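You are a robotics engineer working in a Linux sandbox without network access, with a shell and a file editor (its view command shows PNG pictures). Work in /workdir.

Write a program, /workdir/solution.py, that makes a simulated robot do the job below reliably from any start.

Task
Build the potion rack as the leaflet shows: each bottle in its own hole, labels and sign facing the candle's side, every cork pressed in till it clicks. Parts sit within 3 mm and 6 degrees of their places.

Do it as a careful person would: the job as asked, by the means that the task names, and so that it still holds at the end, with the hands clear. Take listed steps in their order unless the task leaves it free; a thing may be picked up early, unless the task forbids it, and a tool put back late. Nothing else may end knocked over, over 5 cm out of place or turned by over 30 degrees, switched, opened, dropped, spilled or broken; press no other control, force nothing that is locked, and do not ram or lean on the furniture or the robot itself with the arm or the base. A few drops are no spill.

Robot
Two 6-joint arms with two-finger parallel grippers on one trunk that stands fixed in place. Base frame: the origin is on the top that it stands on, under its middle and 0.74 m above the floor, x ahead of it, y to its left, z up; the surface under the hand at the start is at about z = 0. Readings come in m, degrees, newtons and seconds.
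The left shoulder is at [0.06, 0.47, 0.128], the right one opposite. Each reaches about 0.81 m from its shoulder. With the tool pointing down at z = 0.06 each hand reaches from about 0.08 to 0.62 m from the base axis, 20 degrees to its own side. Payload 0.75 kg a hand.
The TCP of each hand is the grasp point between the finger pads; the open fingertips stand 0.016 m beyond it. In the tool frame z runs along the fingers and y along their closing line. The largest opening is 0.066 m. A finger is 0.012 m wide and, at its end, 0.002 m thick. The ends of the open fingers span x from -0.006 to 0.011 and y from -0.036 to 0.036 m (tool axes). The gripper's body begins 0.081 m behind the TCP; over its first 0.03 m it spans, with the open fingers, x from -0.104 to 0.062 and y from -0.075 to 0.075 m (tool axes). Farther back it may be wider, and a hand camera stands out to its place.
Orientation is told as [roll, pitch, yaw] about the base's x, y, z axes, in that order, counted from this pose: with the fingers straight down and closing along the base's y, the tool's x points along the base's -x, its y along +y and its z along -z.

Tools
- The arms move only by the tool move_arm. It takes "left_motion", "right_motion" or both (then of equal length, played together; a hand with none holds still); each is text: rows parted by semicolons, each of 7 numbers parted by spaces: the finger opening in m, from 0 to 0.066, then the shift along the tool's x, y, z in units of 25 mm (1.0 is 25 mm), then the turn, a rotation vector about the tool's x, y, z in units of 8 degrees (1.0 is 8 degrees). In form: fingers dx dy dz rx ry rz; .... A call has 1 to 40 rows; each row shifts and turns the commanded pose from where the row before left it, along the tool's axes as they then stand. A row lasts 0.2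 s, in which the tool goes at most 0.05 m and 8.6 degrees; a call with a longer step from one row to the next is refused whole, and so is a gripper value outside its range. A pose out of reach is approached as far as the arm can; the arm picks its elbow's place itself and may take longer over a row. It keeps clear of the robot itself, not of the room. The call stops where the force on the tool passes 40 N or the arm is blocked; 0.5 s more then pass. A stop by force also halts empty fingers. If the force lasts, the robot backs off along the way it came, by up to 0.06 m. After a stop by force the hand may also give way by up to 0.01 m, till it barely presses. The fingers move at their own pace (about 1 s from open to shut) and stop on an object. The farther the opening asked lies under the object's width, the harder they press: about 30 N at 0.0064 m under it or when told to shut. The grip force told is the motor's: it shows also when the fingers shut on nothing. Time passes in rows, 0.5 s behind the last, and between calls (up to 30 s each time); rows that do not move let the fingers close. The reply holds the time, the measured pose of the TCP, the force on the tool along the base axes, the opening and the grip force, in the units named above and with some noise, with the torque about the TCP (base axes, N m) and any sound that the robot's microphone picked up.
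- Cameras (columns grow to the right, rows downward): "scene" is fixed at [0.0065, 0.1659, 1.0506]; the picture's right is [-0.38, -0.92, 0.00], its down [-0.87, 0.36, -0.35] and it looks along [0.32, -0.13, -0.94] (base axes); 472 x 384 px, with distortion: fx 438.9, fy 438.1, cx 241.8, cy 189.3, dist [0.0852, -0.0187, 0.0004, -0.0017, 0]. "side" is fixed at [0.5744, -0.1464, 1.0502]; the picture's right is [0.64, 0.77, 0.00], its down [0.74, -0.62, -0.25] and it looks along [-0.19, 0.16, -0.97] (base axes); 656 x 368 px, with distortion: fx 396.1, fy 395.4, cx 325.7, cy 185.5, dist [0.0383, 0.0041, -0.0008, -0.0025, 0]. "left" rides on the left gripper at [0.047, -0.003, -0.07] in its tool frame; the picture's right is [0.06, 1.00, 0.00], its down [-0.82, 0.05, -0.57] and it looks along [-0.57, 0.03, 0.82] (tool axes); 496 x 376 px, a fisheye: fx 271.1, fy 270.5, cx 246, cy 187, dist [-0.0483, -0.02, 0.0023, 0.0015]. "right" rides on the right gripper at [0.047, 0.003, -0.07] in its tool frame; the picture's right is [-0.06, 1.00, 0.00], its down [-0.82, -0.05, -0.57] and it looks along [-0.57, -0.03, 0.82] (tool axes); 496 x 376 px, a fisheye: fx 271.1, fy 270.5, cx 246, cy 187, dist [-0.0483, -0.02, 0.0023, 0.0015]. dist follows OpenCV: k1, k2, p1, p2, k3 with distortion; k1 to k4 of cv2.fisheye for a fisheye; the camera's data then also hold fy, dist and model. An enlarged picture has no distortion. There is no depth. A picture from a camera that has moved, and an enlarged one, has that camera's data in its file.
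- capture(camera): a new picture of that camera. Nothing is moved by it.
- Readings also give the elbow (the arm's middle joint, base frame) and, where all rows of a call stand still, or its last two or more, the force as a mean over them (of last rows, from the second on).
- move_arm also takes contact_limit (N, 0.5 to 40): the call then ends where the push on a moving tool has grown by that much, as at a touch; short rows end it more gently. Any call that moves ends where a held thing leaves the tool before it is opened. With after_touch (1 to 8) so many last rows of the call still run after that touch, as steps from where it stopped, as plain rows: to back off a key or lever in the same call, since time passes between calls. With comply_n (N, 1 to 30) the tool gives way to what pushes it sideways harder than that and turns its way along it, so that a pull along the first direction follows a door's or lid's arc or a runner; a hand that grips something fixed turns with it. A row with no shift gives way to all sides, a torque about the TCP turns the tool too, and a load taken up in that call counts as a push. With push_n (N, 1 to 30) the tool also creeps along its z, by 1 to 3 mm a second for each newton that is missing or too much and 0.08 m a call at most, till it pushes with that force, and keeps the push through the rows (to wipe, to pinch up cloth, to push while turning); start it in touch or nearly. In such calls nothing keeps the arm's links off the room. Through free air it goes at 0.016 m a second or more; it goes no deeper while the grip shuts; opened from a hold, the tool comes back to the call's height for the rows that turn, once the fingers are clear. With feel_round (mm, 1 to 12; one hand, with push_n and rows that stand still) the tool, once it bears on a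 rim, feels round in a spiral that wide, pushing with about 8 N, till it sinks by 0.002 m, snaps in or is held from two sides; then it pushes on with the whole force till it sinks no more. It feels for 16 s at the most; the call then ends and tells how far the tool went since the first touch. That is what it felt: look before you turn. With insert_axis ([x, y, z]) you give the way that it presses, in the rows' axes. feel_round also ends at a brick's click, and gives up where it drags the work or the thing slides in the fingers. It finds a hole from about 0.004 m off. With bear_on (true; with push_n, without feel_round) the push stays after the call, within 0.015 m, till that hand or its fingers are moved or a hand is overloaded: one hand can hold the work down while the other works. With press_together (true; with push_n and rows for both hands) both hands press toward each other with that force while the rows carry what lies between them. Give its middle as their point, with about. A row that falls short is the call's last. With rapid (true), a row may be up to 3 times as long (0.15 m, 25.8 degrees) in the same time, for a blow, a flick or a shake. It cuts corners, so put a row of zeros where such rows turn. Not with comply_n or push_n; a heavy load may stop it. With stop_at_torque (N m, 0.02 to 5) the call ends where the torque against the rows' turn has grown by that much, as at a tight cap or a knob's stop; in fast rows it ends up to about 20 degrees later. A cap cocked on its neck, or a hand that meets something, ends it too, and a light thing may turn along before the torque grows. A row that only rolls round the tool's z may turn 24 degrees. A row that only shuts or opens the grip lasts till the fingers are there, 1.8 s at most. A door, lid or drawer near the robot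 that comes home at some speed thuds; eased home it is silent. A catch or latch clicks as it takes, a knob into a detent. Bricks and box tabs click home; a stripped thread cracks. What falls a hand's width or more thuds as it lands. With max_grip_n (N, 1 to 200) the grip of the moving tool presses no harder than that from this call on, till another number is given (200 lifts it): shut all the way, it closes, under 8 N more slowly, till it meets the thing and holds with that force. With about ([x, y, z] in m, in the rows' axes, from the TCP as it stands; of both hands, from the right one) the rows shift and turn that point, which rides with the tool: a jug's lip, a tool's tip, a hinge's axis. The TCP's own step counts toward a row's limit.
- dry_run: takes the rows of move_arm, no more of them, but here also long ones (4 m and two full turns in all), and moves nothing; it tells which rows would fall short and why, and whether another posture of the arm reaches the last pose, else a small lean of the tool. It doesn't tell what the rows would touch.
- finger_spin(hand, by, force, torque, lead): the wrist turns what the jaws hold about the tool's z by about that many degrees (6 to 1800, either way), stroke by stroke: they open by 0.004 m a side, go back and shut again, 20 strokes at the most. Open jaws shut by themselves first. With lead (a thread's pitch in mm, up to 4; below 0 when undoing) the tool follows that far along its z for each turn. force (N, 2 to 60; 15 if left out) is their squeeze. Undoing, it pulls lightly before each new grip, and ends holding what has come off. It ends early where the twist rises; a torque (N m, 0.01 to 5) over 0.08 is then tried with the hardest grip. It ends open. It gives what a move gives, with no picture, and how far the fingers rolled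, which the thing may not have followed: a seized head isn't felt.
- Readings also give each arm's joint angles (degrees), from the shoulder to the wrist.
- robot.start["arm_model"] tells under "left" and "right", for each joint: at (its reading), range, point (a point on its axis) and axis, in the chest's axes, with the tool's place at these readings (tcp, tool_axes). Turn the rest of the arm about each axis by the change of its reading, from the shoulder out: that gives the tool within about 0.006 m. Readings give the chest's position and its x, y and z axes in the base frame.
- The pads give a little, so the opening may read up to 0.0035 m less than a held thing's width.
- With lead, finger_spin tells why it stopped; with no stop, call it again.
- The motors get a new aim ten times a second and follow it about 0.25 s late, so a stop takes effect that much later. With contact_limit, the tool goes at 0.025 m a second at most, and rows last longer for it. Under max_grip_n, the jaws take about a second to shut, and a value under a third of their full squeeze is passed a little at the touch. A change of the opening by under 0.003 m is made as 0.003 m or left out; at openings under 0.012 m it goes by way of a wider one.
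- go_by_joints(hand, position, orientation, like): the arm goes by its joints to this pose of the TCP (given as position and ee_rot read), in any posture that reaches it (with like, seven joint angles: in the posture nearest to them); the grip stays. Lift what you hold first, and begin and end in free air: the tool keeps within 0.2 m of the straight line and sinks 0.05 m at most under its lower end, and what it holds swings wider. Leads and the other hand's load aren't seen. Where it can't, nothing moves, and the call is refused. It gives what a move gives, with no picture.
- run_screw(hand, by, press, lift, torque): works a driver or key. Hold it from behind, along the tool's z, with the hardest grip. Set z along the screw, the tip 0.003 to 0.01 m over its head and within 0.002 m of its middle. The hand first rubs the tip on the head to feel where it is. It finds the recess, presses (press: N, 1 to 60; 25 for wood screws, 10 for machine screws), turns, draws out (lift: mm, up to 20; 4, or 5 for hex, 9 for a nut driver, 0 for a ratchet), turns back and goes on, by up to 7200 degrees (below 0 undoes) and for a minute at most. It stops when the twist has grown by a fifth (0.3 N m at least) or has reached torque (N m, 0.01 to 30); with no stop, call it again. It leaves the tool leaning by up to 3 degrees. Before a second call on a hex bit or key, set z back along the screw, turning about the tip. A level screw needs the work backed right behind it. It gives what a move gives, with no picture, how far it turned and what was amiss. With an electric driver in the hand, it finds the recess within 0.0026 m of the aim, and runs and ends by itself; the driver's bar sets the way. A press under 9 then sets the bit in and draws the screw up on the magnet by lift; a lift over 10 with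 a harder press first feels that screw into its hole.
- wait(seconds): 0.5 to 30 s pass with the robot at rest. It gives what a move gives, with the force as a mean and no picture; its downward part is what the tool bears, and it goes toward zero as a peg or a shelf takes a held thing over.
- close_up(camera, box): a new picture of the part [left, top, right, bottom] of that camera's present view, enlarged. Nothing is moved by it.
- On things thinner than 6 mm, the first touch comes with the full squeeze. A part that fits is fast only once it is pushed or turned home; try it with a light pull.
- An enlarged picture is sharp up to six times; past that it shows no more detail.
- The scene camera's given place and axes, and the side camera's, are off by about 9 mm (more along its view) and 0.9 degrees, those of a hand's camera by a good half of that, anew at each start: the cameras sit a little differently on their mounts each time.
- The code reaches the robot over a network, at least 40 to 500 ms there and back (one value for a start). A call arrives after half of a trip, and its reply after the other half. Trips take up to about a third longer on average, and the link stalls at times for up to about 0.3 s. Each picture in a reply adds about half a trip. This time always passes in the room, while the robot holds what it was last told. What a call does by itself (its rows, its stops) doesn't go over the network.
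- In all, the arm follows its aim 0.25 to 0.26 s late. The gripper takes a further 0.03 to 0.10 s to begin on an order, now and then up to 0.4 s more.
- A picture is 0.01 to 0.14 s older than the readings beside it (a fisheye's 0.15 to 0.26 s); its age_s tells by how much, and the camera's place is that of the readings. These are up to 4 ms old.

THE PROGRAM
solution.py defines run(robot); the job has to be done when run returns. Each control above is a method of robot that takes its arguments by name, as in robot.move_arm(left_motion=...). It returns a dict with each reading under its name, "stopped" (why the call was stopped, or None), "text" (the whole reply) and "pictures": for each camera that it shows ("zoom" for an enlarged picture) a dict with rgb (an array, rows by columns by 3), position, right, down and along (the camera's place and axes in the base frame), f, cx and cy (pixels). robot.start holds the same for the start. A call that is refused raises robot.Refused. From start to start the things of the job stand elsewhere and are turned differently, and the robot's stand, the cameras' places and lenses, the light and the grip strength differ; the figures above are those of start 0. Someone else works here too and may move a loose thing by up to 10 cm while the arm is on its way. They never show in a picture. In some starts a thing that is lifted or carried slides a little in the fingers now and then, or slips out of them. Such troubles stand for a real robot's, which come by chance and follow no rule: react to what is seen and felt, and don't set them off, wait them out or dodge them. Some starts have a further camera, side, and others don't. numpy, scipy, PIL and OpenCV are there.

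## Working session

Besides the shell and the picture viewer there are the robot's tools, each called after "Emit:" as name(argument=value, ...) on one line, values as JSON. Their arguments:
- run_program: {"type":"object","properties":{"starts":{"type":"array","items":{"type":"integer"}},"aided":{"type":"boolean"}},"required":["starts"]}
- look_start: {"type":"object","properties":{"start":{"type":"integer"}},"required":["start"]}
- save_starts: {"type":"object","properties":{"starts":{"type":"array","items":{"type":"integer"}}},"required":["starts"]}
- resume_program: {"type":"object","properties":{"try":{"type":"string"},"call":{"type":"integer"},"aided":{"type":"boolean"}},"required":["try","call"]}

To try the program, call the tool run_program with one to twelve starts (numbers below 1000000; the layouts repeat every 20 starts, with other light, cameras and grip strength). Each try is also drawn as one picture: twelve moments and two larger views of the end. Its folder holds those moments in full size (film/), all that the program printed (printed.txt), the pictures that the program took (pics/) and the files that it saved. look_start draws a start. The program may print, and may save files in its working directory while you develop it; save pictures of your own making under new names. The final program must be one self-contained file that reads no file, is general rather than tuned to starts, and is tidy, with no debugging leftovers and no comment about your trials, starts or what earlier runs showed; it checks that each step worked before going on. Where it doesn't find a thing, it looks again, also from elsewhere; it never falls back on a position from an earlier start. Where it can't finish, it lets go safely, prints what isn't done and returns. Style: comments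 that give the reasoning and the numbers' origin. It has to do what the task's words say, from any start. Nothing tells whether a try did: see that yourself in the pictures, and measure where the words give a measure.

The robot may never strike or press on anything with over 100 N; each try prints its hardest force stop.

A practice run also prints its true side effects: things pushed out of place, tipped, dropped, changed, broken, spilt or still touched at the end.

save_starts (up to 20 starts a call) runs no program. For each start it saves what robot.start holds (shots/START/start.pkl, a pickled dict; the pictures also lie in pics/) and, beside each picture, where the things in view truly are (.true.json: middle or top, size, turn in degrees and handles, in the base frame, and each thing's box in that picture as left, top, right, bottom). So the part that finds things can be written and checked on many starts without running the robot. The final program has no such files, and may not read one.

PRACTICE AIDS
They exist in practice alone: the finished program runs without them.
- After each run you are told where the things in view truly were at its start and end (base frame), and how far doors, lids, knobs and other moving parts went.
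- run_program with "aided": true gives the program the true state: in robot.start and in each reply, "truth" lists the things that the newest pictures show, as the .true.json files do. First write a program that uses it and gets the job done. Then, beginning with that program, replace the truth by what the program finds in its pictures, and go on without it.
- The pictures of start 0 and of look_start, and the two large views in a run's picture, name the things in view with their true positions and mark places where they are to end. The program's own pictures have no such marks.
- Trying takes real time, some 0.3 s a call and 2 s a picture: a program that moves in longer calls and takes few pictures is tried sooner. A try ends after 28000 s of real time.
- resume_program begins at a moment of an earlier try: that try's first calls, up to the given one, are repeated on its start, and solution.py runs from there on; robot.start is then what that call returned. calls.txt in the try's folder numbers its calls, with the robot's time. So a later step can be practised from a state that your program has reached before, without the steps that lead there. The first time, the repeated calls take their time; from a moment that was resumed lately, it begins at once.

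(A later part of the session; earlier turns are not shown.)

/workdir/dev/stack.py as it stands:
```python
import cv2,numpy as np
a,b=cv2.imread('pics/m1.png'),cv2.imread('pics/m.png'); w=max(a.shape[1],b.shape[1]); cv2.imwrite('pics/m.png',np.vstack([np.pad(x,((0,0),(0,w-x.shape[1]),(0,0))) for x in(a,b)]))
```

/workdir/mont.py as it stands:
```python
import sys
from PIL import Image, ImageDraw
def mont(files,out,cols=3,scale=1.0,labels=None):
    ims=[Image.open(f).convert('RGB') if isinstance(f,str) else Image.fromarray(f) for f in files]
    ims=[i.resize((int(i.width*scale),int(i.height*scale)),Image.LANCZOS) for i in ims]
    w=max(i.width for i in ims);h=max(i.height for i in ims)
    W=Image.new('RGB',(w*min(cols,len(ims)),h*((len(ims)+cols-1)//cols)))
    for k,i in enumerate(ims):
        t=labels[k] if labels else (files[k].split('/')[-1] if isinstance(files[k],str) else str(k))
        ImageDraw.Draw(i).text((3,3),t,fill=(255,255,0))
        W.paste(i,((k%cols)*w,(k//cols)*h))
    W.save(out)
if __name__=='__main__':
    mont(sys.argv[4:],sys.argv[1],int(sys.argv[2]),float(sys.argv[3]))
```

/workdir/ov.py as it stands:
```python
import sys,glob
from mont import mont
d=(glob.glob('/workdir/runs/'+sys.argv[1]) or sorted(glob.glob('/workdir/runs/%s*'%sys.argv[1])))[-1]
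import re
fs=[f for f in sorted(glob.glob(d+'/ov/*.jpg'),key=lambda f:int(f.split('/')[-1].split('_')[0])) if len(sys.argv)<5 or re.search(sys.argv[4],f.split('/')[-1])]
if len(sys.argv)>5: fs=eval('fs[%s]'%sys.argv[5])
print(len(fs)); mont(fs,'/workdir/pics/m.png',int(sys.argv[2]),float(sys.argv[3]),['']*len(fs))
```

```bash
cd /workdir && sed -n '/FAIL 974/,/CHECKPOINT sign/p' runs/081_start64/log.txt | grep -v "tone\|dry\|^tile\|hardest\|rack \|plinth\|host" | cut -c1-170 | tail -n 16; ls runs/081_start64/ov | grep -c tile; python3 ov.py 081_start64 4 0.6 "9[4-7].*(sign|tile)" 0:4; cp pics/m.png pics/m1.png; python3 - <<'E'
import cv2,numpy as np,glob
a=[cv2.resize(cv2.imread(f),None,fx=0.9,fy=0.9) for f in ('start0/pics/000_scene.png','start0/pics/000_side.png')]
h=max(x.shape[0] for x in a); cv2.imwrite('pics/m.png',np.hstack([np.pad(x,((0,h-x.shape[0]),(0,0),(0,0))) for x in a]))
E
python3 dev/stack.py
```

```text
   inspect sign purple 0.25 0.38 [259.1 396.8  19.2] 1
   inspect sign purple 0.19 0.49 [378.8 470.9  19.2] 1
   pre sign 0.92 0.86 318 [  1.05 -18.5    0.27   1.67   0.27   2.04]
plan sign 8.43 [('right', [90.0, 0.0], 4.6, 0.9, [348.0, -68.0, 113.0], 0)]
   pre sign 0.73 0.78 220 [ 0.2   0.04  0.03 -1.06 -0.85  2.21]
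[-0.35  0.27  0.45 -1.08 -0.21 -3.39]
   hold sign 0.82 0.81 [-0.02  0.35  0.07  0.16  0.39  0.28] 0.0029
plan sign 3.8 [('right', [90.0, -0.0], 0.0, 0.8, [348.0, -68.0, 113.0], 0)]
   hold sign 0.94 0.91 [ 0.14  0.35 -0.13 -0.85  0.   -1.93] 0.0029
[-0.7 -0.9 -6.7] [0.4 0.5 0.8]
   hold sign 0.94 0.9 [ 0.27  0.37 -0.2   0.06  0.06  4.07] 0.0029
   in [ -0.83   0.44   0.22  -0.74  -0.65 -12.23]
   down [ 0.3  -0.07 -0.13  0.67  0.02  0.97] [3.6 6.9 7.4]
   down [ 0.3  -0.07 -0.13  0.67  0.02  0.97] [3.6 6.9 7.4]
   CHECK sign 0.81 0.79 [ 0.02 -0.25  0.03] [ 0.4 -0.7 -0.3]
CHECKPOINT sign call 1456
118
4
```

View /workdir/pics/m.png

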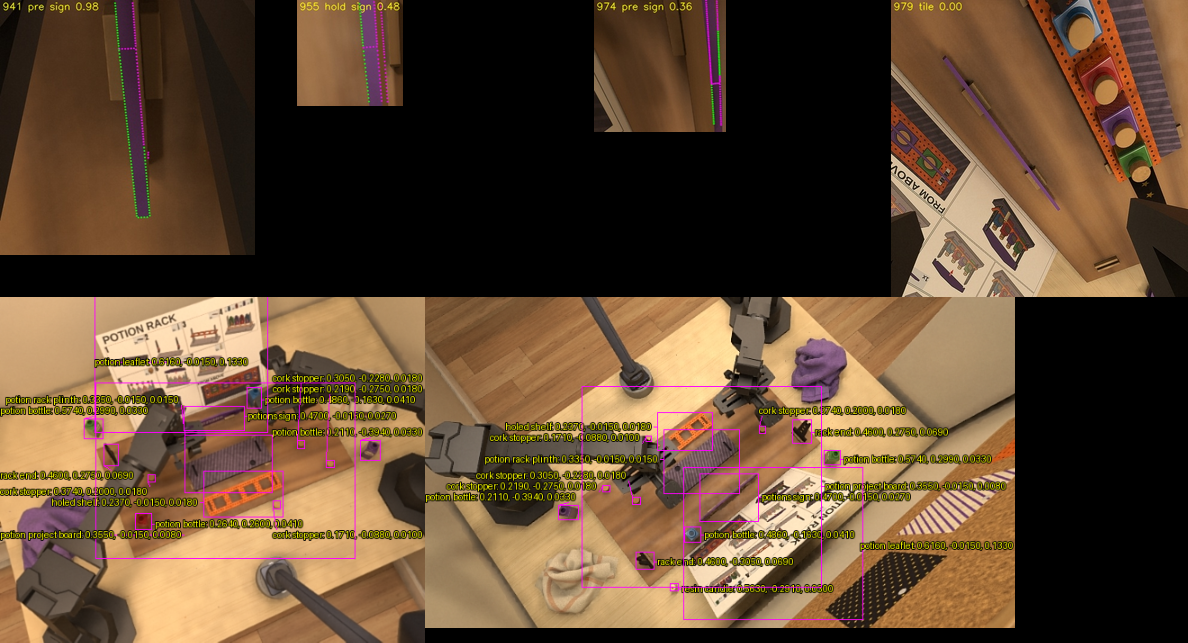

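```bash
cd /workdir && ls && wc -l src/* && ls runs | tail -15
```

```text
build.py
dev
mont.py
ov.py
pics
runs
shots
show.py
solution.py
src
src_056
src_065
src_070
src_081
start0
summ.py
summ.txt
summ2.py
   123 src/10_math.py
   112 src/20_shapes.py
    95 src/30_parts.py
   247 src/40_vision.py
   283 src/50_arm.py
    61 src/55_calibrate.py
   164 src/60_room.py
   103 src/62_kinds.py
   108 src/70_bench.py
    91 src/71_start.py
   148 src/72_plan.py
   257 src/73_search.py
   372 src/75_hands.py
   118 src/80_job.py
  2282 total
078_start32
079_start33
080_start36
081_start60
081_start61
081_start62
081_start63
081_start64
081_start65
081_start66
081_start67
081_start68
081_start69
081_start70
081_start71
```

```bash
cd /workdir && cat src/73_search.py src/75_hands.py
```

```text
# ------------------------------------------------------------------ finding the loose parts

def covered(view, things):
    """Which pixels show one of these things."""
    mask = np.zeros(view.size[::-1], np.uint8)
    for points in (apply(T, corners) for shape, T in things for corners in shape.corners):
        a, b = (points[k] for k in np.triu_indices(len(points), 1))
        to_a, to_b = view.depth(a) - 0.02, view.depth(b) - 0.02         # cut off what is behind the camera
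        cut = to_a * to_b < 0
        crossings = a[cut] + (b - a)[cut] * (to_a[cut] / (to_a - to_b)[cut])[:, None]
        points = np.r_[points[view.depth(points) > 0.02], crossings]
        if len(points) > 2:
            cv2.fillConvexPoly(mask, cv2.convexHull(np.int32(view.project(points).clip(-3e4, 3e4))), 1)
    return mask


def corners_in(view, free, per_mm):
    """How densely edges of several directions meet. The wood's grain and the board's rim run one way only."""
    colour = cv2.GaussianBlur(view.colour, (0, 0), 1.2)
    gx, gy = (cv2.Sobel(colour, cv2.CV_32F, *order) / 8 / (colour[..., :1] + 25) for order in ((1, 0), (0, 1)))
    strength = np.sqrt(np.sum(gx * gx + gy * gy, 2)) + 1e-6
    weight = ramp(strength, 0.01, 0.025) / strength ** 2 * free
    xx, xy, yy = (cv2.GaussianBlur(product.sum(2) * weight, (0, 0), 8 * per_mm)
                  for product in (gx * gx, gx * gy, gy * gy))
    return (xx + yy) / 2 - np.hypot((xx - yy) / 2, xy)


def cues(view, kind, known):
    """Pixels, off the known things, where a part of this kind may have its mark; the clearest first."""
    wide = view.f * MM / view.depth(view.at_height(view.size / 2, 0.02))
    view, per_mm = view.reduced(min(1, 2 / wide)), min(wide, 2)
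    free = cv2.distanceTransform(1 - covered(view, known), cv2.DIST_L2, 3) > 4 * per_mm
    if kind is CORK_KIND:       # it has much the colour of the wood
        maps = [corners_in(view, free, per_mm)]
    else:
        maps = [cv2.GaussianBlur(view.tone(tone) * free, (0, 0), kind.mark.size * per_mm) for tone in kind.mark.tones]
    strength = np.max(maps, 0)
    peaks = (strength == cv2.dilate(strength, np.ones((int(25 * per_mm),) * 2))) & (strength > 0.05)
    rows, columns = np.nonzero(peaks)
    return np.c_[columns, rows][np.argsort(-strength[peaks])][:12] * wide / per_mm


def resting(bench, kind, R, view, pixel):
    """The pose, turned as R, at which a part rests on what is under it and has its mark at that pixel."""
    height = -((kind.shape.points - kind.mark.point) @ R[2]).min()
    height += bench.ground(view.at_height(pixel, height + BOARD_TOP) + R @ (kind.shape.middle - kind.mark.point))
    return pose(R, view.at_height(pixel, height) - R @ kind.mark.point)


def merit(fit, kind):
    """The length of silhouette (mm) that was found, less about half of all that was looked for, so that a small
    outline doesn't win by fitting a detail of a large one; and less for the part's colour left just outside it."""
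    if not fit.outlines:
        return -math.inf
    view, stray = fit.outlines[0].view, 0
    if kind is not CORK_KIND:
        per_mm = view.f * MM / view.depth(fit.T[:3, 3])
        outside = cv2.distanceTransform(1 - covered(view, [(kind.shape, fit.T)]), cv2.DIST_L2, 3) / per_mm
        tone = max((view.tone(tone) for tone in kind.mark.tones), key=lambda tone: tone[outside == 0].sum())
        stray = min(tone[(outside > 1.5) & (outside < 12)].sum() / per_mm ** 2 / 3, 30)
    return (fit.score - 0.45) * fit.outlines[0].length / MM - stray


def end_for_end(T, kind):
    """A lying thing looks much the same when it is turned round about the middle of its body."""
    middle = shift(*apply(T, 0.41 * EZ * kind.shape.points[:, 2].max()))
    return middle @ pose(rot("z", 180)) @ inv(middle) @ T


def recognise(bench, view, pixel, kind, screens):
    """The best fit of a kind of part, standing or lying in any way, with its mark near a pixel. It is sought in a
    reduced picture, where edges are caught from farther off."""
    point, fits = view.at_height(pixel, 0.03), []
    rim, scale = bench.off_rim(point), 55 * view.depth(point) / (view.f * kind.shape.radius)
    small = view.reduced(min(scale, 1))
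    sideways = [0.8 * kind.mark.size] * 2
    cov = spread([1.5, 1.5, 5], sideways + [1]) if rim is None else spread([4, 4, 5], sideways + [2.5])
    for rest, lean in itertools.product(kind.rests, [0] if rim is None else [0, 14, 22]):
        if not lean or rest[0][2, 2] > 0.9:     # standing with one side on the board, it leans outward
            tilt = turn(np.cross(EZ, rim) * math.radians(lean)) if lean else UPRIGHT
            starts = [resting(bench, kind, tilt @ R, view, pixel) for R in rest]
            fits.append(locate(kind.shape, starts[0], cov, [small], screens, starts, 5))
            if abs(rest[0][2, 2]) < 0.1:
                fits.append(Fit(kind.shape, end_for_end(fits[-1].T, kind), cov, [small], screens))
    fits = [Fit(kind.shape, resting(bench, kind, fit.T[:3, :3], view, view.project(apply(fit.T, kind.mark.point))),
                cov, [view], screens, fit.T, 3) for fit in fits]
    return max(fits, key=lambda fit: merit(fit, kind))


def tone_of(view, kind, T, screens):
    """Which of its kind's colours a part has, or None. Glare and mirrored wood count for no colour."""
    mask = covered(view, [(kind.shape, T)]) > covered(view, screens)
    shares = [view.tone(tone)[mask].sum() / max(mask.sum(), 1) for tone in kind.mark.tones] + [0]
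    print('   tone', kind.name, np.round(shares, 2))
    second, best = np.argsort(shares)[-2:]
    return kind.mark.tones[best] if shares[best] > kind.mark.share + 2.5 * shares[second] else None


def lettering(view, T, screens):
    """For each quarter turn of a bottle's pose, 1 if that puts the label on its -x face, -1 if that face is plain
    and 0 if it can't be seen. A label's letters lie 34 to 42 mm up; plain faces measure under 0.03, labels over 0.1."""
    y, z = np.meshgrid(np.linspace(-10, 10, 61), np.linspace(34, 42, 17))
    light, votes = np.log(view.colour[..., 0] + 10), []
    for quarter in QUARTERS:
        points = apply(T @ quarter, np.dstack([0 * y - 15, y, z]) * MM)
        pixels, facing = view.project(points), unit(points[8, 30] - view.T[:3, 3]) @ (T @ quarter)[:3, 0]
        hidden = unseen(view, points[::4, ::6].reshape(-1, 3), screens).any()
        if facing < 0.2 or hidden or not view.inside(pixels).all():
            votes.append(0)
        else:
            face = sample(light, pixels)
            strokes = np.percentile(np.abs(face[:, 2:] - face[:, :-2]), 75)
            print('   strokes', round(facing, 2), round(strokes, 3))
            votes.append(int(strokes > 0.08) - int(strokes < 0.045))
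    return np.array(votes)


def shown(fit):
    """The share of a fitted shape's silhouette that its view shows."""
    whole = fit.outlines and Outline(fit.outlines[0].view.widened(), fit.shape, fit.T).length
    return whole and fit.outlines[0].length / whole


def inspect(bench, kind, T):
    """Take a closer look, from up to three sides, at what seemed a part at T, and enter it if it is a missing one."""
    middle, sights = apply(T, kind.shape.middle), []
    for _ in range(3):
        vantage = bench.vantage(middle, 0.2 + 2 * kind.shape.radius, (20, 32), lambda sight: -crowded(sight, sights))
        if vantage is None:
            return
        arm, sight = bench.stand_at(vantage)
        view = arm.look([middle], kind.shape.radius + 0.02)
        screens, pixel = bench.screens([view]), view.project(apply(T, kind.mark.point))
        seeds = [pixel] + sorted(cues(view, kind, screens), key=lambda cue: np.linalg.norm(cue - pixel))[:1]
        fit = max((recognise(bench, view, seed, kind, screens) for seed in seeds), key=lambda fit: merit(fit, kind))
        tone = tone_of(view, kind, fit.T, screens)
        snap(fit, 'inspect ' + kind.name, view)
        print('   inspect', kind.name, tone, round(fit.score, 2), round(shown(fit), 2), (apply(fit.T, kind.shape.middle) * 1000).round(1), round(tilt_of(fit.T)))
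        if fit.score > 0.63 and merit(fit, kind) > 12 and shown(fit) > 0.75 and tone:
            for part in bench.missing():
                if part.kind is kind and part.colour in (None, tone):
                    part.T, part.votes = fit.T, lettering(view, fit.T, screens) if part.colour else None
                    break
            return
        if fit.score < 0.5 and not tone:
            return
        sights.append(sight)
        if fit.score > 0.6:
            T, middle = fit.T, apply(fit.T, kind.shape.middle)


def crowded(sight, sights):
    """A cost for looking again from much the same side."""
    return sum(3 * ramp(sight @ other, 0.7, 1) if sight @ other < 0.99 else math.inf for other in sights)


def search(bench, near):
    """Look over the table, outward from a point, till no part is missing; then anew from other angles."""
    grid = apply(bench.plinth, list(itertools.product(np.arange(-11, 12) * 0.03, np.arange(-16, 17) * 0.03, [0.005])))
    grid = grid[[bench.obstacles(None).clearance(point[None]) > 0 for point in grid]]
    for slants in ((15, 25), (32, 40), (4, 20)):
        todo = grid
        while bench.missing() and len(todo):
            apart = np.linalg.norm(todo[:, None] - todo, axis=2)
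            pick = np.argmax(ramp(apart, 0.15, 0.05) @ np.exp(-np.linalg.norm(todo - near, axis=1) / 0.2))
            point, seen = todo[pick], apart[pick] < 0.035
            vantage = bench.vantage(point, 0.36, slants)
            if vantage:
                with contextlib.suppress(Failure):      # what can't be seen from here is left to the next round
                    arm, _ = bench.stand_at(vantage)
                    view = arm.look([point], 0.17)
                    screens = bench.screens([view])
                    seen |= view.inside(view.project(todo), 45) & ~unseen(view, todo, screens, 0.012)
                    print('tile', arm.side, (point * 1000).round(), seen.sum(), len(todo))
                    snap(None, 'tile', view)
                    for kind, T in sightings(bench, view, screens):
                        if bench.lacks(kind) and bench.is_vacant(apply(T, kind.shape.middle)):
                            inspect(bench, kind, T)
            todo = todo[~seen]


def sightings(bench, view, screens):
    """What looks like a missing part in a wide view, as (kind, pose). Corks come last, since much looks like one."""
    found = []
    for kind in sorted({part.kind for part in bench.missing()}, key=lambda kind: -kind.shape.radius):
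        for pixel in cues(view, kind, screens + bench.fixed[:-1] + [(k.shape, T) for k, T in found]):
            others = screens + [(k.shape, T) for k, T in found]
            if not sample(covered(view, others), [pixel])[0]:
                fit = recognise(bench, view, pixel, kind, others)
                if fit.score > 0.55 and merit(fit, kind) > 10 and tone_of(view, kind, fit.T, screens):
                    found.append((kind, fit.T))
    return found


def read_label(bench, part):
    """Look at a bottle's faces till the label shows or three of them are plain, and turn its pose to suit."""
    sights = []
    while len(sights) < 5 and not part.label_known():
        unknown = np.array([(part.T @ quarter)[:3, 0] for quarter in QUARTERS])[part.votes == 0]
        vantage = bench.vantage(part.middle, 0.25, (25, 35, 45), lambda sight: (
            6 * ramp(unknown @ sight, 0.2, 0.33).sum() or -math.inf) - crowded(sight, sights), [part])
        if vantage is None:
            break
        arm, sight = bench.stand_at(vantage)
        sights.append(sight)
        view = refind(bench, arm, part)[0]
        part.votes = part.votes + lettering(view, part.T, bench.screens([view], part))
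    if part.label_known():
        quarter = part.votes.argmax()
        part.T, part.votes = part.T @ QUARTERS[quarter], np.roll(part.votes, -quarter)


def levelled(T, kind):
    """The nearest pose in which a part rests square on a flat top."""
    up = T[2, :3]
    ups = np.r_[np.eye(3), -np.eye(3)] if not kind.round else np.array([EZ, -EZ, unit(up * (1, 1, 0))])
    middle = T @ shift(*kind.shape.middle)
    return middle @ pose(turn(np.cross(ups[np.argmax(ups @ up)], up))) @ inv(middle) @ T


def refind(bench, arm, part):
    """Measure anew where a loose part is. If it isn't there any more, it counts as missing."""
    lying, cov = abs(part.T[2, 2]) < 0.5, spread([1.5, 1.5, 2.5], [3, 3, 1.5])
    views = pictures_of(arm, apply(part.T, part.shape.points), 0.02 if lying else 0.012)
    screens = bench.screens(views, part)
    fit = locate(part.shape, part.T, cov, views, screens)
    if lying:
        other = Fit(part.shape, end_for_end(fit.T, part.kind), cov, views, screens, widest=8)
        print('   flip', round(merit(fit, part.kind)), round(merit(other, part.kind)))
        if merit(other, part.kind) > merit(fit, part.kind) + 8:
            fit, part.T, part.votes = other, other.T, part.colour and 0 * part.votes
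    level = levelled(part.T, part.kind)
    if part.kind.round and degrees_between(level, part.T) < 5:      # so small a thing shows its tilt poorly
        fit = max(Fit(part.shape, level, spread(0.3, [4, 4, 0.8]), views, screens, fit.T), fit,
                  key=lambda f: f.score - 0.08 * (f is fit))
    snap(fit, 'pre ' + part.name, views[0])
    print('   pre', part.name, round(fit.support, 2), round(fit.score, 2), fit.count, fmt(gap(fit.T, part.T)))
    if fit.score < 0.5 or fit.count < 30:
        part.lose()
        raise Failure("the " + part.name + " is not where it was")
    part.T = part.rested = fit.T
    return views


def seek(bench, part):
    """Find a missing part. If it lies nowhere on the table, it may have dropped back or on into its place."""
    search(bench, bench.plinth[:3, 3] if part.last_seen is None else part.last_seen)
    for T, slant in itertools.product((part.rested, bench.place_of(part)), (30, 45)):
        if part.T is None and T is not None:
            vantage = bench.vantage(apply(T, part.shape.middle), 0.2 + 2 * part.shape.radius, [slant], but=part.hosts)
            with contextlib.suppress(Failure):
                if vantage:
                    arm, part.T = bench.stand_at(vantage)[0], T
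                    refind(bench, arm, part)
    if part.T is None:
        raise Failure("the " + part.name + " is not to be found")

# ------------------------------------------------------------------ measuring what is held and where it goes

def pictures_of(arm, points, margin):
    """One enlarged picture of the points, or one of each end if they spread far along the rack."""
    y = points[:, 1] - points[:, 1].mean()
    groups = [points[y < -0.04], points[y > 0.04]] if np.ptp(y) > 0.18 else [points]
    return [arm.look(group, margin) for group in groups]


def witnessed(bench, arm, points, margin):
    """The other hand's pictures of the points if it is watching, posed as this arm reckons."""
    other = bench.other(arm)
< truncated lines 271-323 >
    for p in placed:
        rack.add(p.shape, p.place)
    views = [arm.look(apply(bench.plinth, rack.done().points), 0.01), *views]
    screens = bench.screens(views, *placed)
    fit = locate(rack, bench.plinth, spread([0.15, 0.15, 0.35], 1.5), views, screens)
    if fit.support < 0.6:
        wider = locate(rack, bench.plinth, spread([0.15, 0.15, 3], [10, 6, 1.5]), views, screens)
        fit = max(fit, wider, key=lambda f: f.score)
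    snap(fit, 'rack')
    print('   rack', arm.side, round(fit.support, 2), fmt(gap(fit.T, bench.plinth)))
    if fit.support < 0.4:
        raise Failure("the rack is not to be seen")
    # The parts have a few mm of play, so the plinth alone has the last word.
    screens += [(p.shape, fit.T @ p.place) for p in placed]
    plinth = Fit(PLINTH, fit.T, spread([0.1, 0.1, 0.3], [1.5, 1.5, 0.3]), views, screens, widest=6)
    print('   plinth', round(plinth.support, 2), fmt(gap(plinth.T, fit.T))[2:])
    if plinth.support <= 0.8:
        return fit.T
    bench.follow(plinth.T)
    return plinth.T


def sight_place(bench, arm, witness):
    """Measure the hold, and the held part's place as this arm sees it now. Also tells by how much the parts that
    take it have shifted its mouth, since they have some play."""
    part = arm.held
    foot = apply(raised(bench.place_of(part), part.kind.entry), part.shape.points[part.shape.points[:, 2] < 0.012])
    views = pictures_of(arm, np.r_[apply(arm.T @ arm.hold, part.shape.points), foot], 0.015)
    rack, offsets = find_rack(bench, arm, views), []
    if witness:
        post_witness(bench, arm, rack)
        views = pictures_of(arm, np.r_[apply(arm.T @ arm.hold, part.shape.points), foot], 0.015)
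    measure_hold(bench, arm, views)
    views = views + witnessed(bench, arm, foot, 0.02) * bool(part.hosts)
    for host in part.hosts:
        T, mouth = rack @ host.place, EZ * (part.place[2, 3] + part.kind.entry - host.place[2, 3])
        play = spread([1.2 if host.kind is END_KIND else 0.3, 0.4, 0.5], [0.8, 1.0, 0.3])
        fit = locate(host.shape, T, play, views, bench.screens(views, host))
        offsets += [apply(fit.T, mouth) - apply(T, mouth)] * bool(fit.support > 0.55)
        snap(fit, 'host ' + host.name)
        print('   host', host.name, round(fit.support, 2), (1000 * (apply(fit.T, mouth) - apply(T, mouth))).round(2))
    return rack @ part.place, shift(*np.mean(offsets or [np.zeros(3)], axis=0))


def measure_placed(bench, arm, part):
    """Measure a part that should be in its place; gives its pose as this arm sees it."""
    points = apply(bench.place_of(part), part.shape.points)
    views = pictures_of(arm, points, 0.015)
    rack = find_rack(bench, arm, views)
    views, T = witnessed(bench, arm, points, 0.01) + views, rack @ part.place
    fit = locate(part.shape, T, spread(1.5, 1.5), views, bench.screens(views, part))
    snap(fit, 'check ' + part.name)
    print('   CHECK', part.name, round(fit.support, 2), round(fit.score, 2), fmt(gap(fit.T, T))[:3], ((apply(fit.T, part.shape.middle) - apply(T, part.shape.middle)) * 1000).round(1))
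    if fit.score < 0.45 or fit.count < 25:
        raise Failure("the " + part.name + " is not to be seen in its place")
    part.T = bench.plinth @ inv(rack) @ fit.T
    return fit.T


def check_placed(bench, part, arm=None):
    """Measure a part in its place, first from where a hand is. It counts as missing only when it isn't seen from
    two other sides either."""
    top, sights = apply(bench.place_of(part), EZ * part.shape.points[:, 2].max()), []
    for _ in range(3):
        with contextlib.suppress(Failure):
            if arm is None:
                vantage = bench.vantage(top, 0.2 + part.shape.radius, (30, 42, 54), lambda sight: (
                    2 * sight[0] - crowded(sight, sights)), [part, *part.hosts])
                if vantage is None:
                    break
                sights.append(vantage[2])
                arm = bench.stand_at(vantage)[0]
            return measure_placed(bench, arm, part)
        arm = None
    part.lose()
    raise Failure("the " + part.name + " is not in its place")


def turned_by(bench, part):
    """How many degrees a part is off the way in which it is to stand."""
    off = inv(bench.place_of(part)) @ part.T
    return tilt_of(off) if part.kind.round else degrees_between(off, np.eye(4))


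def accept(bench, part):
    """Count a part as placed if it is within about two thirds of the 3 mm and 6 degrees allowed."""
    off = np.linalg.norm(part.middle - apply(bench.place_of(part), part.shape.middle))
    if off < 2.2 * MM and turned_by(bench, part) < 4 and part.kind is not CORK_KIND:
        part.T, part.placed = bench.place_of(part), True


# ------------------------------------------------------------------ picking up and setting down

WRIGGLES = [pose(rot("z", 2)), shift(y=2 * MM), shift(x=2 * MM), pose(rot("x", 2)), pose(rot("z", 4))]


def is_engaged(bench, part):
    """Whether a part's foot is already in what takes it."""
    off = (inv(bench.place_of(part)) @ part.T)[:3, 3]
    return math.hypot(*off[:2]) < 4 * MM and off[2] < part.kind.entry - 2 * MM and turned_by(bench, part) < 20


def pick(bench, move, part):
    """Take a part, after a last look at it, and lift it unless it is to be pushed on from where it is."""
    arm, grasp = move.arm, move.grasp
    part.T, back = move.start.T, standoff(part, grasp)
    arm.grip = move.start.opening
    bench.travel(arm, part.T @ grasp.T @ shift(z=-back))
    refind(bench, arm, part)
    if distance_between(part.T, move.start.T) > 6 * MM or degrees_between(part.T, move.start.T) > 8:
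        raise Failure("the " + part.name + " has moved")
    T = part.T @ grasp.T
    must(arm.move(T @ shift(z=0.012 - back)))
    stopped = arm.move(T, 0.008)
    print('   at grasp', fmt(gap(arm.T, T)), end='')
    if not stopped and distance_between(arm.T, T) < 7 * MM:
        arm.steer(PINCH, apply(T, PINCH), 1.2 * MM, 1.2 * MM)
    print(fmt(gap(arm.T, T)))
    if distance_between(arm.T, T) < 4 * MM:
        arm.fingers(0)
    if not arm.grips(grasp.width) or arm.grip > 0:
        print('   missed', arm.opening)
        let_go(arm, move.start.opening, back)
        raise Failure("the fingers missed the " + part.name)
    arm.held, arm.grasp, arm.hold, arm.regrip = part, grasp, squared(inv(arm.T) @ part.T, grasp), False
    if not is_engaged(bench, part):
        hold = arm.hold
        must(arm.move(raised(arm.T, 0.035), 0.008))
        if measure_hold(bench, arm) < 0.5:      # it hangs askew, or something has come along with it
            arm.hold = hold
            lower(arm, hold, part.T, 2 * MM)
            let_go(arm, move.start.opening, back)
            raise Failure("the " + part.name + " is not held as it should be")
        part.T = arm.T @ arm.hold


def let_go(arm, opening, back):
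    arm.fingers(opening)
    if arm.held:
        arm.held.T, arm.held = arm.T @ arm.hold, None
    must(arm.move(arm.T @ shift(z=-back), 0.008))


def lower(arm, hold, T, depth):
    """Line what is held (hold is its pose in the tool frame) up over a pose, then lower it by the shoulder alone,
    which keeps it on a known arc. Tells how far below the pose it got."""
    q = arm.joints_for(T @ inv(hold)) + (0, 1.2, 0, 0, 0, 0)
    must(arm.drive([arm.q + (q - arm.q) * t for t in (0.25, 0.5, 0.75, 1)]))
    arm.line_up(hold[:3, 3], T[:3, 3], 0.4 * MM, 2.5 * MM)
    return sink(arm, hold, T, depth)


def sink(arm, hold, T, depth):
    """Go on down till it is that deep or bears on something. The arm yields about 1 mm a newton, so stopping when
    it lags by 5 mm keeps the touch light; folded up it is stiffer, and then the force tells first."""
    tip = hold[:3, 3]
    print('      sink', end=' ')
    lever = np.linalg.norm(arm.levers(tip, arm.q)[:, 1])
    while True:
        print(fmt(gap(arm.T @ hold, T))[3:].round(1), end=' ')
        lag, sunk = arm.q[1] + arm.trail[0, 1] - arm.backward(arm.aim)[1], T[2, 3] - apply(arm.T, tip)[2]
        if sunk > depth or lag * lever > 5 * MM or arm.force[2] > BEARING:
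            print(arm.force)
            return sunk
        must(arm.push_joints([0, -3 * MM / lever, 0, 0, 0, 0], 2))


def wriggle(arm, step):
    """Rock the held part both ways about its foot."""
    pivot, aim = shift(*apply(arm.aim, arm.hold[:3, 3])), arm.aim
    aside = pivot @ step @ inv(pivot) @ aim
    print('      wriggle')
    must(arm.play([aside, aside, blend(aim, aside, -1), blend(aim, aside, -1), aim]))


def try_mouth(arm, mouth):
    """How deep the held part goes into the mouth of its place. If it is caught a little way in, it is wriggled,
    since pulling it out would lift what it is caught in; but not one that would only turn in the fingers."""
    depth = 4.5 * MM
    sunk = lower(arm, arm.hold, mouth, depth)
    for step in WRIGGLES * (not arm.held.kind.round and arm.held.kind is not SHELF_KIND):
        if 0.9 * MM < sunk < depth:
            wriggle(arm, step)
            sunk = sink(arm, arm.hold, mouth, depth)
    return sunk


def hover(arm, mouth):
    must(arm.move(raised(arm.T, mouth[2, 3] + HOVER - (arm.T @ arm.hold)[2, 3]), 0.006))


def thread(bench, arm, turned):
    """Get the held part into the mouth of its place; gives the place and the mouth's shift as this arm sees them.
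    The arm strays by about as much as the parts have play, so it may take some light tries."""
    part, planned = arm.held, arm.hold
    foot = part.shape.points[part.shape.points[:, 2] < 0.5 * MM]
    for again in range(2 if part.kind.round else 4):
        place, aside = sight_place(bench, arm, part.kind.flat or again and part.kind is not SHELF_KIND)
        swivel = degrees_between(squared(arm.hold, arm.grasp), squared(planned, arm.grasp))
        if swivel > 6 or distance_between(arm.hold, planned) > 8 * MM:
            raise Failure("the " + part.name + " has shifted in the fingers")
        mouth = raised(aside @ place @ turned, part.kind.entry)
        for y in np.array([0, -0.6, 0.6]) * MM:
            if try_mouth(arm, shift(y=y) @ mouth) > 2.8 * MM:
                clear = measure_hold(bench, arm) > 0.6 or part.kind is not SHELF_KIND
                print('   in', fmt(gap(arm.T @ arm.hold, mouth)))
                if clear and apply(arm.T @ arm.hold, foot)[:, 2].max() < mouth[2, 3] - 2.5 * MM:
                    return place, aside
                break
        hover(arm, mouth)
        if degrees_between(arm.hold, squared(arm.hold, arm.grasp)) > 2:
            # Caught at one end, the shelf has rolled in the fingers. Set down beside its slots, it rolls back.
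            print('   LEVEL')
            arm.hold = squared(arm.hold, arm.grasp)
            lower(arm, arm.hold, shift(y=3.5 * MM) @ mouth, 4.5 * MM)
            hover(arm, mouth)
    arm.regrip = True
    raise Failure("the " + part.name + " does not go in")


def seat(arm, goal):
    """Take a threaded part down to its place, in stretches short enough to keep the push light if it jams."""
    wriggles = list(WRIGGLES)
    for T in line(arm.T, goal @ inv(arm.hold), 0.015, 90):
        must(arm.move(T, 0.005, free=False))
        while arm.T[2, 3] - T[2, 3] > 4 * MM and wriggles:
            wriggle(arm, wriggles.pop(0))
        if arm.T[2, 3] - T[2, 3] > 4 * MM:
            raise Failure("the " + arm.held.name + " jams")
    print('   down', fmt(gap(arm.T @ arm.hold, goal)), arm.force)
    arm.steer(PINCH, apply(goal @ inv(arm.hold), PINCH), 0.8 * MM, 2 * MM)
    print('   down', fmt(gap(arm.T @ arm.hold, goal)), arm.force)


def set_in(bench, move):
    """Set the held part in its place, let go, and check that it has stayed there."""
    arm, part = move.arm, move.arm.held
    turned = inv(bench.place_of(part)) @ move.end.T
    if is_engaged(bench, part):
        place, aside = sight_place(bench, arm, part.kind.flat)
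    else:
        bench.travel(arm, raised(move.end.T, part.kind.entry + HOVER) @ inv(arm.hold))
        place, aside = thread(bench, arm, turned)
    seat(arm, (aside @ place if part.kind is CORK_KIND else place) @ turned)      # the others draw their hosts along
    let_go(arm, move.end.opening, standoff(part, move.grasp))
    check_placed(bench, part, arm)
    accept(bench, part)
    if not part.placed and not is_plugged(bench, part):
        raise Failure("the " + part.name + " does not sit in its place")


def is_plugged(bench, part):
    """Whether a part is a cork that stands straight in its bottle's neck. Unpressed, it stands 1.2 mm proud."""
    return part.kind is CORK_KIND and is_engaged(bench, part) and tilt_of(part.T) < 8 and (
        part.T[2, 3] < bench.place_of(part)[2, 3] + 3.5 * MM)


def press_home(bench, part):
    """Press a cork in with the shut fingertips till it clicks, which takes about 20 N. Held by its sides, it would
    slide in the fingers."""
    top, obstacles, options = part.T @ shift(z=CORK.points[:, 2].max()), bench.obstacles(None, part), []
    for arm, yaw, lean in itertools.product(bench.arms, range(0, 360, 15), LEANS[:5]):
        R = rot("zy", yaw, lean) @ DOWN
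        T = pose(R, top[:3, 3] - R @ TIPS)
        cost = arm.strain(T) + arm.strain(raised(T, 0.05)) + abs(lean) / 8 + distance_between(T, arm.T)
        if cost < math.inf:
            options.append((cost + degrees_between(T, arm.T) / 300 + 9 * ramp(obstacles.hand(T, 0), 8 * MM, 0), arm, T))
    _, arm, T = min(options, key=lambda option: option[0])
    print('press', arm.side, round(_, 2), round(180 - tilt_of(T)))
    arm.grip = 0.035
    bench.travel(arm, raised(T, 0.045))
    try:
        top = shift(*apply(measure_placed(bench, arm, part), EZ * CORK.points[:, 2].max()))
    except Failure:
        arm.shunned.append(T)
        check_placed(bench, part)
        raise
    if not is_plugged(bench, part):
        raise Failure("the " + part.name + " is not straight in the neck")
    arm.fingers(0)
    try:
        if lower(arm, pose(T[:3, :3].T, TIPS), top, 4 * MM) > 4 * MM:
            raise Failure("the fingertips missed the " + part.name)
        for _ in range(16):
            print('      ', ((apply(arm.T, TIPS) - top[:3, 3]) * 1000).round(1), arm.force, (arm.backward(arm.aim) - arm.q).round(2))
            part.placed = "snap" in arm.reply.get("heard", "")
            if part.placed or arm.force[2] > 35:        # the robot stops by itself at 40 N
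                break
            must(arm.bear_down(TIPS, top[:3, 3], 3))
    finally:
        arm.move(raised(arm.T, 0.045), 0.008)
    if not part.placed:
        arm.shunned.append(T)
        raise Failure("the " + part.name + " did not click")
    part.T = bench.place_of(part)


def put_down(bench, move):
    """Set the held part down on the board, to be taken anew."""
    arm, part = move.arm, move.arm.held
    bench.travel(arm, raised(move.end.T, HOVER) @ inv(arm.hold))
    measure_hold(bench, arm)
    lower(arm, arm.hold, move.end.T, 4 * MM)
    let_go(arm, move.end.opening, standoff(part, move.grasp))
    part.T = move.end.T
    refind(bench, arm, part)
```

```bash
cd /workdir && sed -n 1,75p src/75_hands.py; cat src/70_bench.py
```

```text
# ------------------------------------------------------------------ measuring what is held and where it goes

def pictures_of(arm, points, margin):
    """One enlarged picture of the points, or one of each end if they spread far along the rack."""
    y = points[:, 1] - points[:, 1].mean()
    groups = [points[y < -0.04], points[y > 0.04]] if np.ptp(y) > 0.18 else [points]
    return [arm.look(group, margin) for group in groups]


def witnessed(bench, arm, points, margin):
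    """The other hand's pictures of the points if it is watching, posed as this arm reckons."""
    other = bench.other(arm)
    views = [] if other.witnessing is None else pictures_of(other, points, margin + 0.006)
    for view in views:
        view.T = other.witnessing @ view.T
    return views


def post_witness(bench, arm, rack):
    """A flat part shows only its edge to the hand that holds it, so the other hand looks at its face. The rack, as
    this arm sees it, ties the two cameras together."""
    other, facing = bench.other(arm), arm.T[:3, 1]
    if other.witnessing is None:
        foot = apply(arm.T @ arm.hold, EZ * 0.015)
        vantage = bench.vantage(foot, 0.3, (40, 50, 60), lambda sight: 8 * abs(sight @ facing))
        if vantage is None:
            return
        bench.stand_at(vantage)
    other.witnessing = rack @ inv(find_rack(bench, other))


def squared(hold, grasp):
    """A part's pose in the tool frame, once the flat pads have drawn it to their middle and turned it to face them."""
    G = hold @ grasp.T @ shift(*PINCH)
    return pose(turn(np.cross(G[:3, 1], EY)) @ G[:3, :3], G[:3, 3] * (1, 0, 1)) @ inv(G) @ hold


def measure_hold(bench, arm, views=None):
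    """Find how the part sits in the fingers. Mostly it has stayed as it was or slid down a little; between the pads it
    can also swivel, but hardly turn otherwise."""
    part, points = arm.held, apply(arm.T @ arm.hold, arm.held.shape.points)
    views = witnessed(bench, arm, points, 0.008) + (views or pictures_of(arm, points, 0.008))
    if not arm.grips(arm.grasp.width):
        raise Failure("the " + part.name + " has left the fingers")
    T, pinch, screens = arm.T @ squared(arm.hold, arm.grasp), arm.T @ shift(*PINCH), bench.screens(views, part)
    rolls = (0, -3, 3, -6, 6) if part.kind is SHELF_KIND else (0,)      # the pads touch only its 4 mm edges
    cov = about(spread([0.25 + max(rolls) / 5, 1, 0.2], [0.8, 0.3, 0.8]), pinch, T) + spread(0, [0, 0, 2])
    fit = max((Fit(part.shape, pinch @ pose(rot("x", roll)) @ inv(pinch) @ T, cov, views, screens, widest=8)
               for roll in rolls), key=lambda fit: fit.score)
    if fit.support < 0.85:
        slid = [pinch @ pose(rot("y", lean), EZ * z * MM) @ inv(pinch) @ T
                for lean in (0, -6, 6, -14, 14, -25, 25) for z in (0, -4, 4, -8, 8, -13, 13)]
        slid += [T @ shift(z=z * MM) for z in (-15, -10, -5, 5, 10, 15)]
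        other = locate(part.shape, T, about(spread([0.25, 3, 0.2], [2, 0.3, 2]), pinch, T), views, screens, slid, 5)
        if other.score > fit.score + 0.08 and other.length_found() > fit.length_found():
            fit = other
    snap(fit, 'hold ' + part.name)
    print('   hold', part.name, round(fit.support, 2), round(fit.score, 2), fmt(gap(inv(arm.T) @ fit.T, inv(arm.T) @ T)), arm.opening)
    arm.hold = inv(arm.T) @ fit.T
    return fit.score


def find_rack(bench, arm, views=()):
    """The plinth's pose as this arm sees it now, from all that has been built on it."""
    placed, rack = [p for p in bench.parts if p.placed], Shape().add(PLINTH)
    for p in placed:
        rack.add(p.shape, p.place)
    views = [arm.look(apply(bench.plinth, rack.done().points), 0.01), *views]
    screens = bench.screens(views, *placed)
    fit = locate(rack, bench.plinth, spread([0.15, 0.15, 0.35], 1.5), views, screens)
    if fit.support < 0.6:
        wider = locate(rack, bench.plinth, spread([0.15, 0.15, 3], [10, 6, 1.5]), views, screens)
        fit = max(fit, wider, key=lambda f: f.score)
    snap(fit, 'rack')

# ------------------------------------------------------------------ the bench: what stands where

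class Bench:
    def __init__(self, robot):
        self.arms = [Arm(robot, "right"), Arm(robot, "left")]
        self.plinth, self.parts, self.fixed = None, [], [STANDS]

    def lay_out(self, plinth):
        self.plinth, self.parts, self.fixed = plinth, kit(plinth), furniture(plinth)

    def follow(self, seen):
        """The board isn't fixed: if the plinth is seen well off where it was, all on the board has slid along."""
        off = gap(seen, self.plinth) * (0, 0, 1, 1, 1, 0)
        if np.linalg.norm(off[3:]) > 3 * MM or abs(off[2]) > math.radians(1.5):
            print('   FOLLOW', fmt(off))
            slide = nudge(self.plinth, off) @ inv(self.plinth)
            for part in self.parts:
                if part.T is not None and not self.holder(part) and self.ground(part.middle) > 0:
                    part.T = slide @ part.T
            self.plinth, self.fixed = slide @ self.plinth, furniture(slide @ self.plinth)

    def place_of(self, part):
        return self.plinth @ part.place

    def other(self, arm):
        return self.arms[1 - self.arms.index(arm)]

    def holder(self, part):
        return next((arm for arm in self.arms if arm.held is part), None)

    def ground(self, point):
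        """The height of the plinth, the board or the table under a point."""
        for shape, T in ((PLINTH, self.plinth), (BOARD, self.plinth @ BOARD_AT)):
            if np.all(np.abs(apply(inv(T), point)[:2]) < shape.points.max(0)[:2]):
                return T[2, 3]
        return 0.0

    def off_rim(self, point):
        """The outward direction if a point is within 35 mm of the board's rim, else None."""
        T = self.plinth @ BOARD_AT
        local = apply(inv(T), point)[:2]
        beyond = np.abs(local) - BOARD.points.max(0)[:2]
        axis = beyond.argmax()
        return T[:3, axis] * np.sign(local[axis]) if abs(beyond[axis]) < 0.035 else None

    def things(self, *but):
        return [(p.shape, p.T) for p in self.parts if p.T is not None and p not in but and not self.holder(p)]

    def loads(self, *but):
        return [(arm.held.shape, arm.T @ arm.hold) for arm in self.arms if arm.held and arm.held not in but]

    def obstacles(self, arm, *but):
        """What is in a hand's way; with no arm given, all but the hands and their loads."""
        others = [(HAND_SHAPE, self.other(arm).T)] + self.loads(arm.held) if arm else []
        return Obstacles(self.fixed + others + self.things(*but))

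    def screens(self, views, *but):
        """All that may hide something in these views."""
        hands = {view.side: fingers_in(view) for view in views}
        hands.update({arm.side: (fingers_shape(arm.opening), arm.T) for arm in self.arms if arm.side not in hands})
        return list(hands.values()) + self.loads(*but) + self.fixed[:2] + self.things(*but)

    def vantage(self, point, distance, slants, worth=lambda sight: 0, but=()):
        """The best place from which an empty hand's camera has a free sight of a point, between its open fingers
        and slanting by so many degrees from the vertical, as (arm, tool pose, direction of sight); or None."""
        free = [arm for arm in self.arms if not arm.held]
        options, obstacles = [], self.obstacles(free[0] if len(free) == 1 else None)
        for arm, yaw, slant, off in itertools.product(free, range(0, 360, 20), slants, (30, 10)):
            T = arm.eye_on(point, rot("zy", yaw, off - slant) @ DOWN, distance, off)
            sight, strain = unit(point - (T @ arm.mount())[:3, 3]), arm.strain(T)
            way = distance_between(T, arm.T) + degrees_between(T, arm.T) / 300
            cost = strain + 2 * np.linalg.norm(T[:2, 3] - arm.shoulder[:2]) + 1.5 * way - worth(sight)
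            if strain < 3 and cost < math.inf:
                options.append((cost, arm, T, sight))
        for _, arm, T, sight in sorted(options, key=lambda option: option[0]):
            eye = collections.namedtuple("Eye", "T")(T @ arm.mount())
            if not unseen(eye, point[None], self.fixed[:1] + self.things(*but), 0.015)[0]:
                if min(obstacles.hand(T, 0.066), obstacles.hand(raised(T, -0.03), 0.066)) > 0.012 and arm.reaches(T):
                    return arm, T, sight
        return None

    def stand_at(self, vantage):
        arm, T, sight = vantage
        arm.grip = 0.066
        self.travel(arm, T)
        return arm, sight

    def missing(self):
        return [part for part in self.parts if part.T is None]

    def lacks(self, kind):
        return any(part.kind is kind for part in self.missing())

    def is_vacant(self, point):
        return Obstacles(self.things()).clearance(point[None]) > 0

    def travel(self, arm, goal):
        """Take one arm to a pose, with the other one out of the way unless it holds something."""
        other = self.other(arm)
        if not other.held and distance_between(other.T, other.home) > 0.05:
            self.go(other, other.home)
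        self.go(arm, goal)

    def go(self, arm, goal):
        arm.witnessing = None
        with arm.trying(goal):
            must(arm.follow(Route(arm, goal, self.obstacles(arm)).legs()))
```

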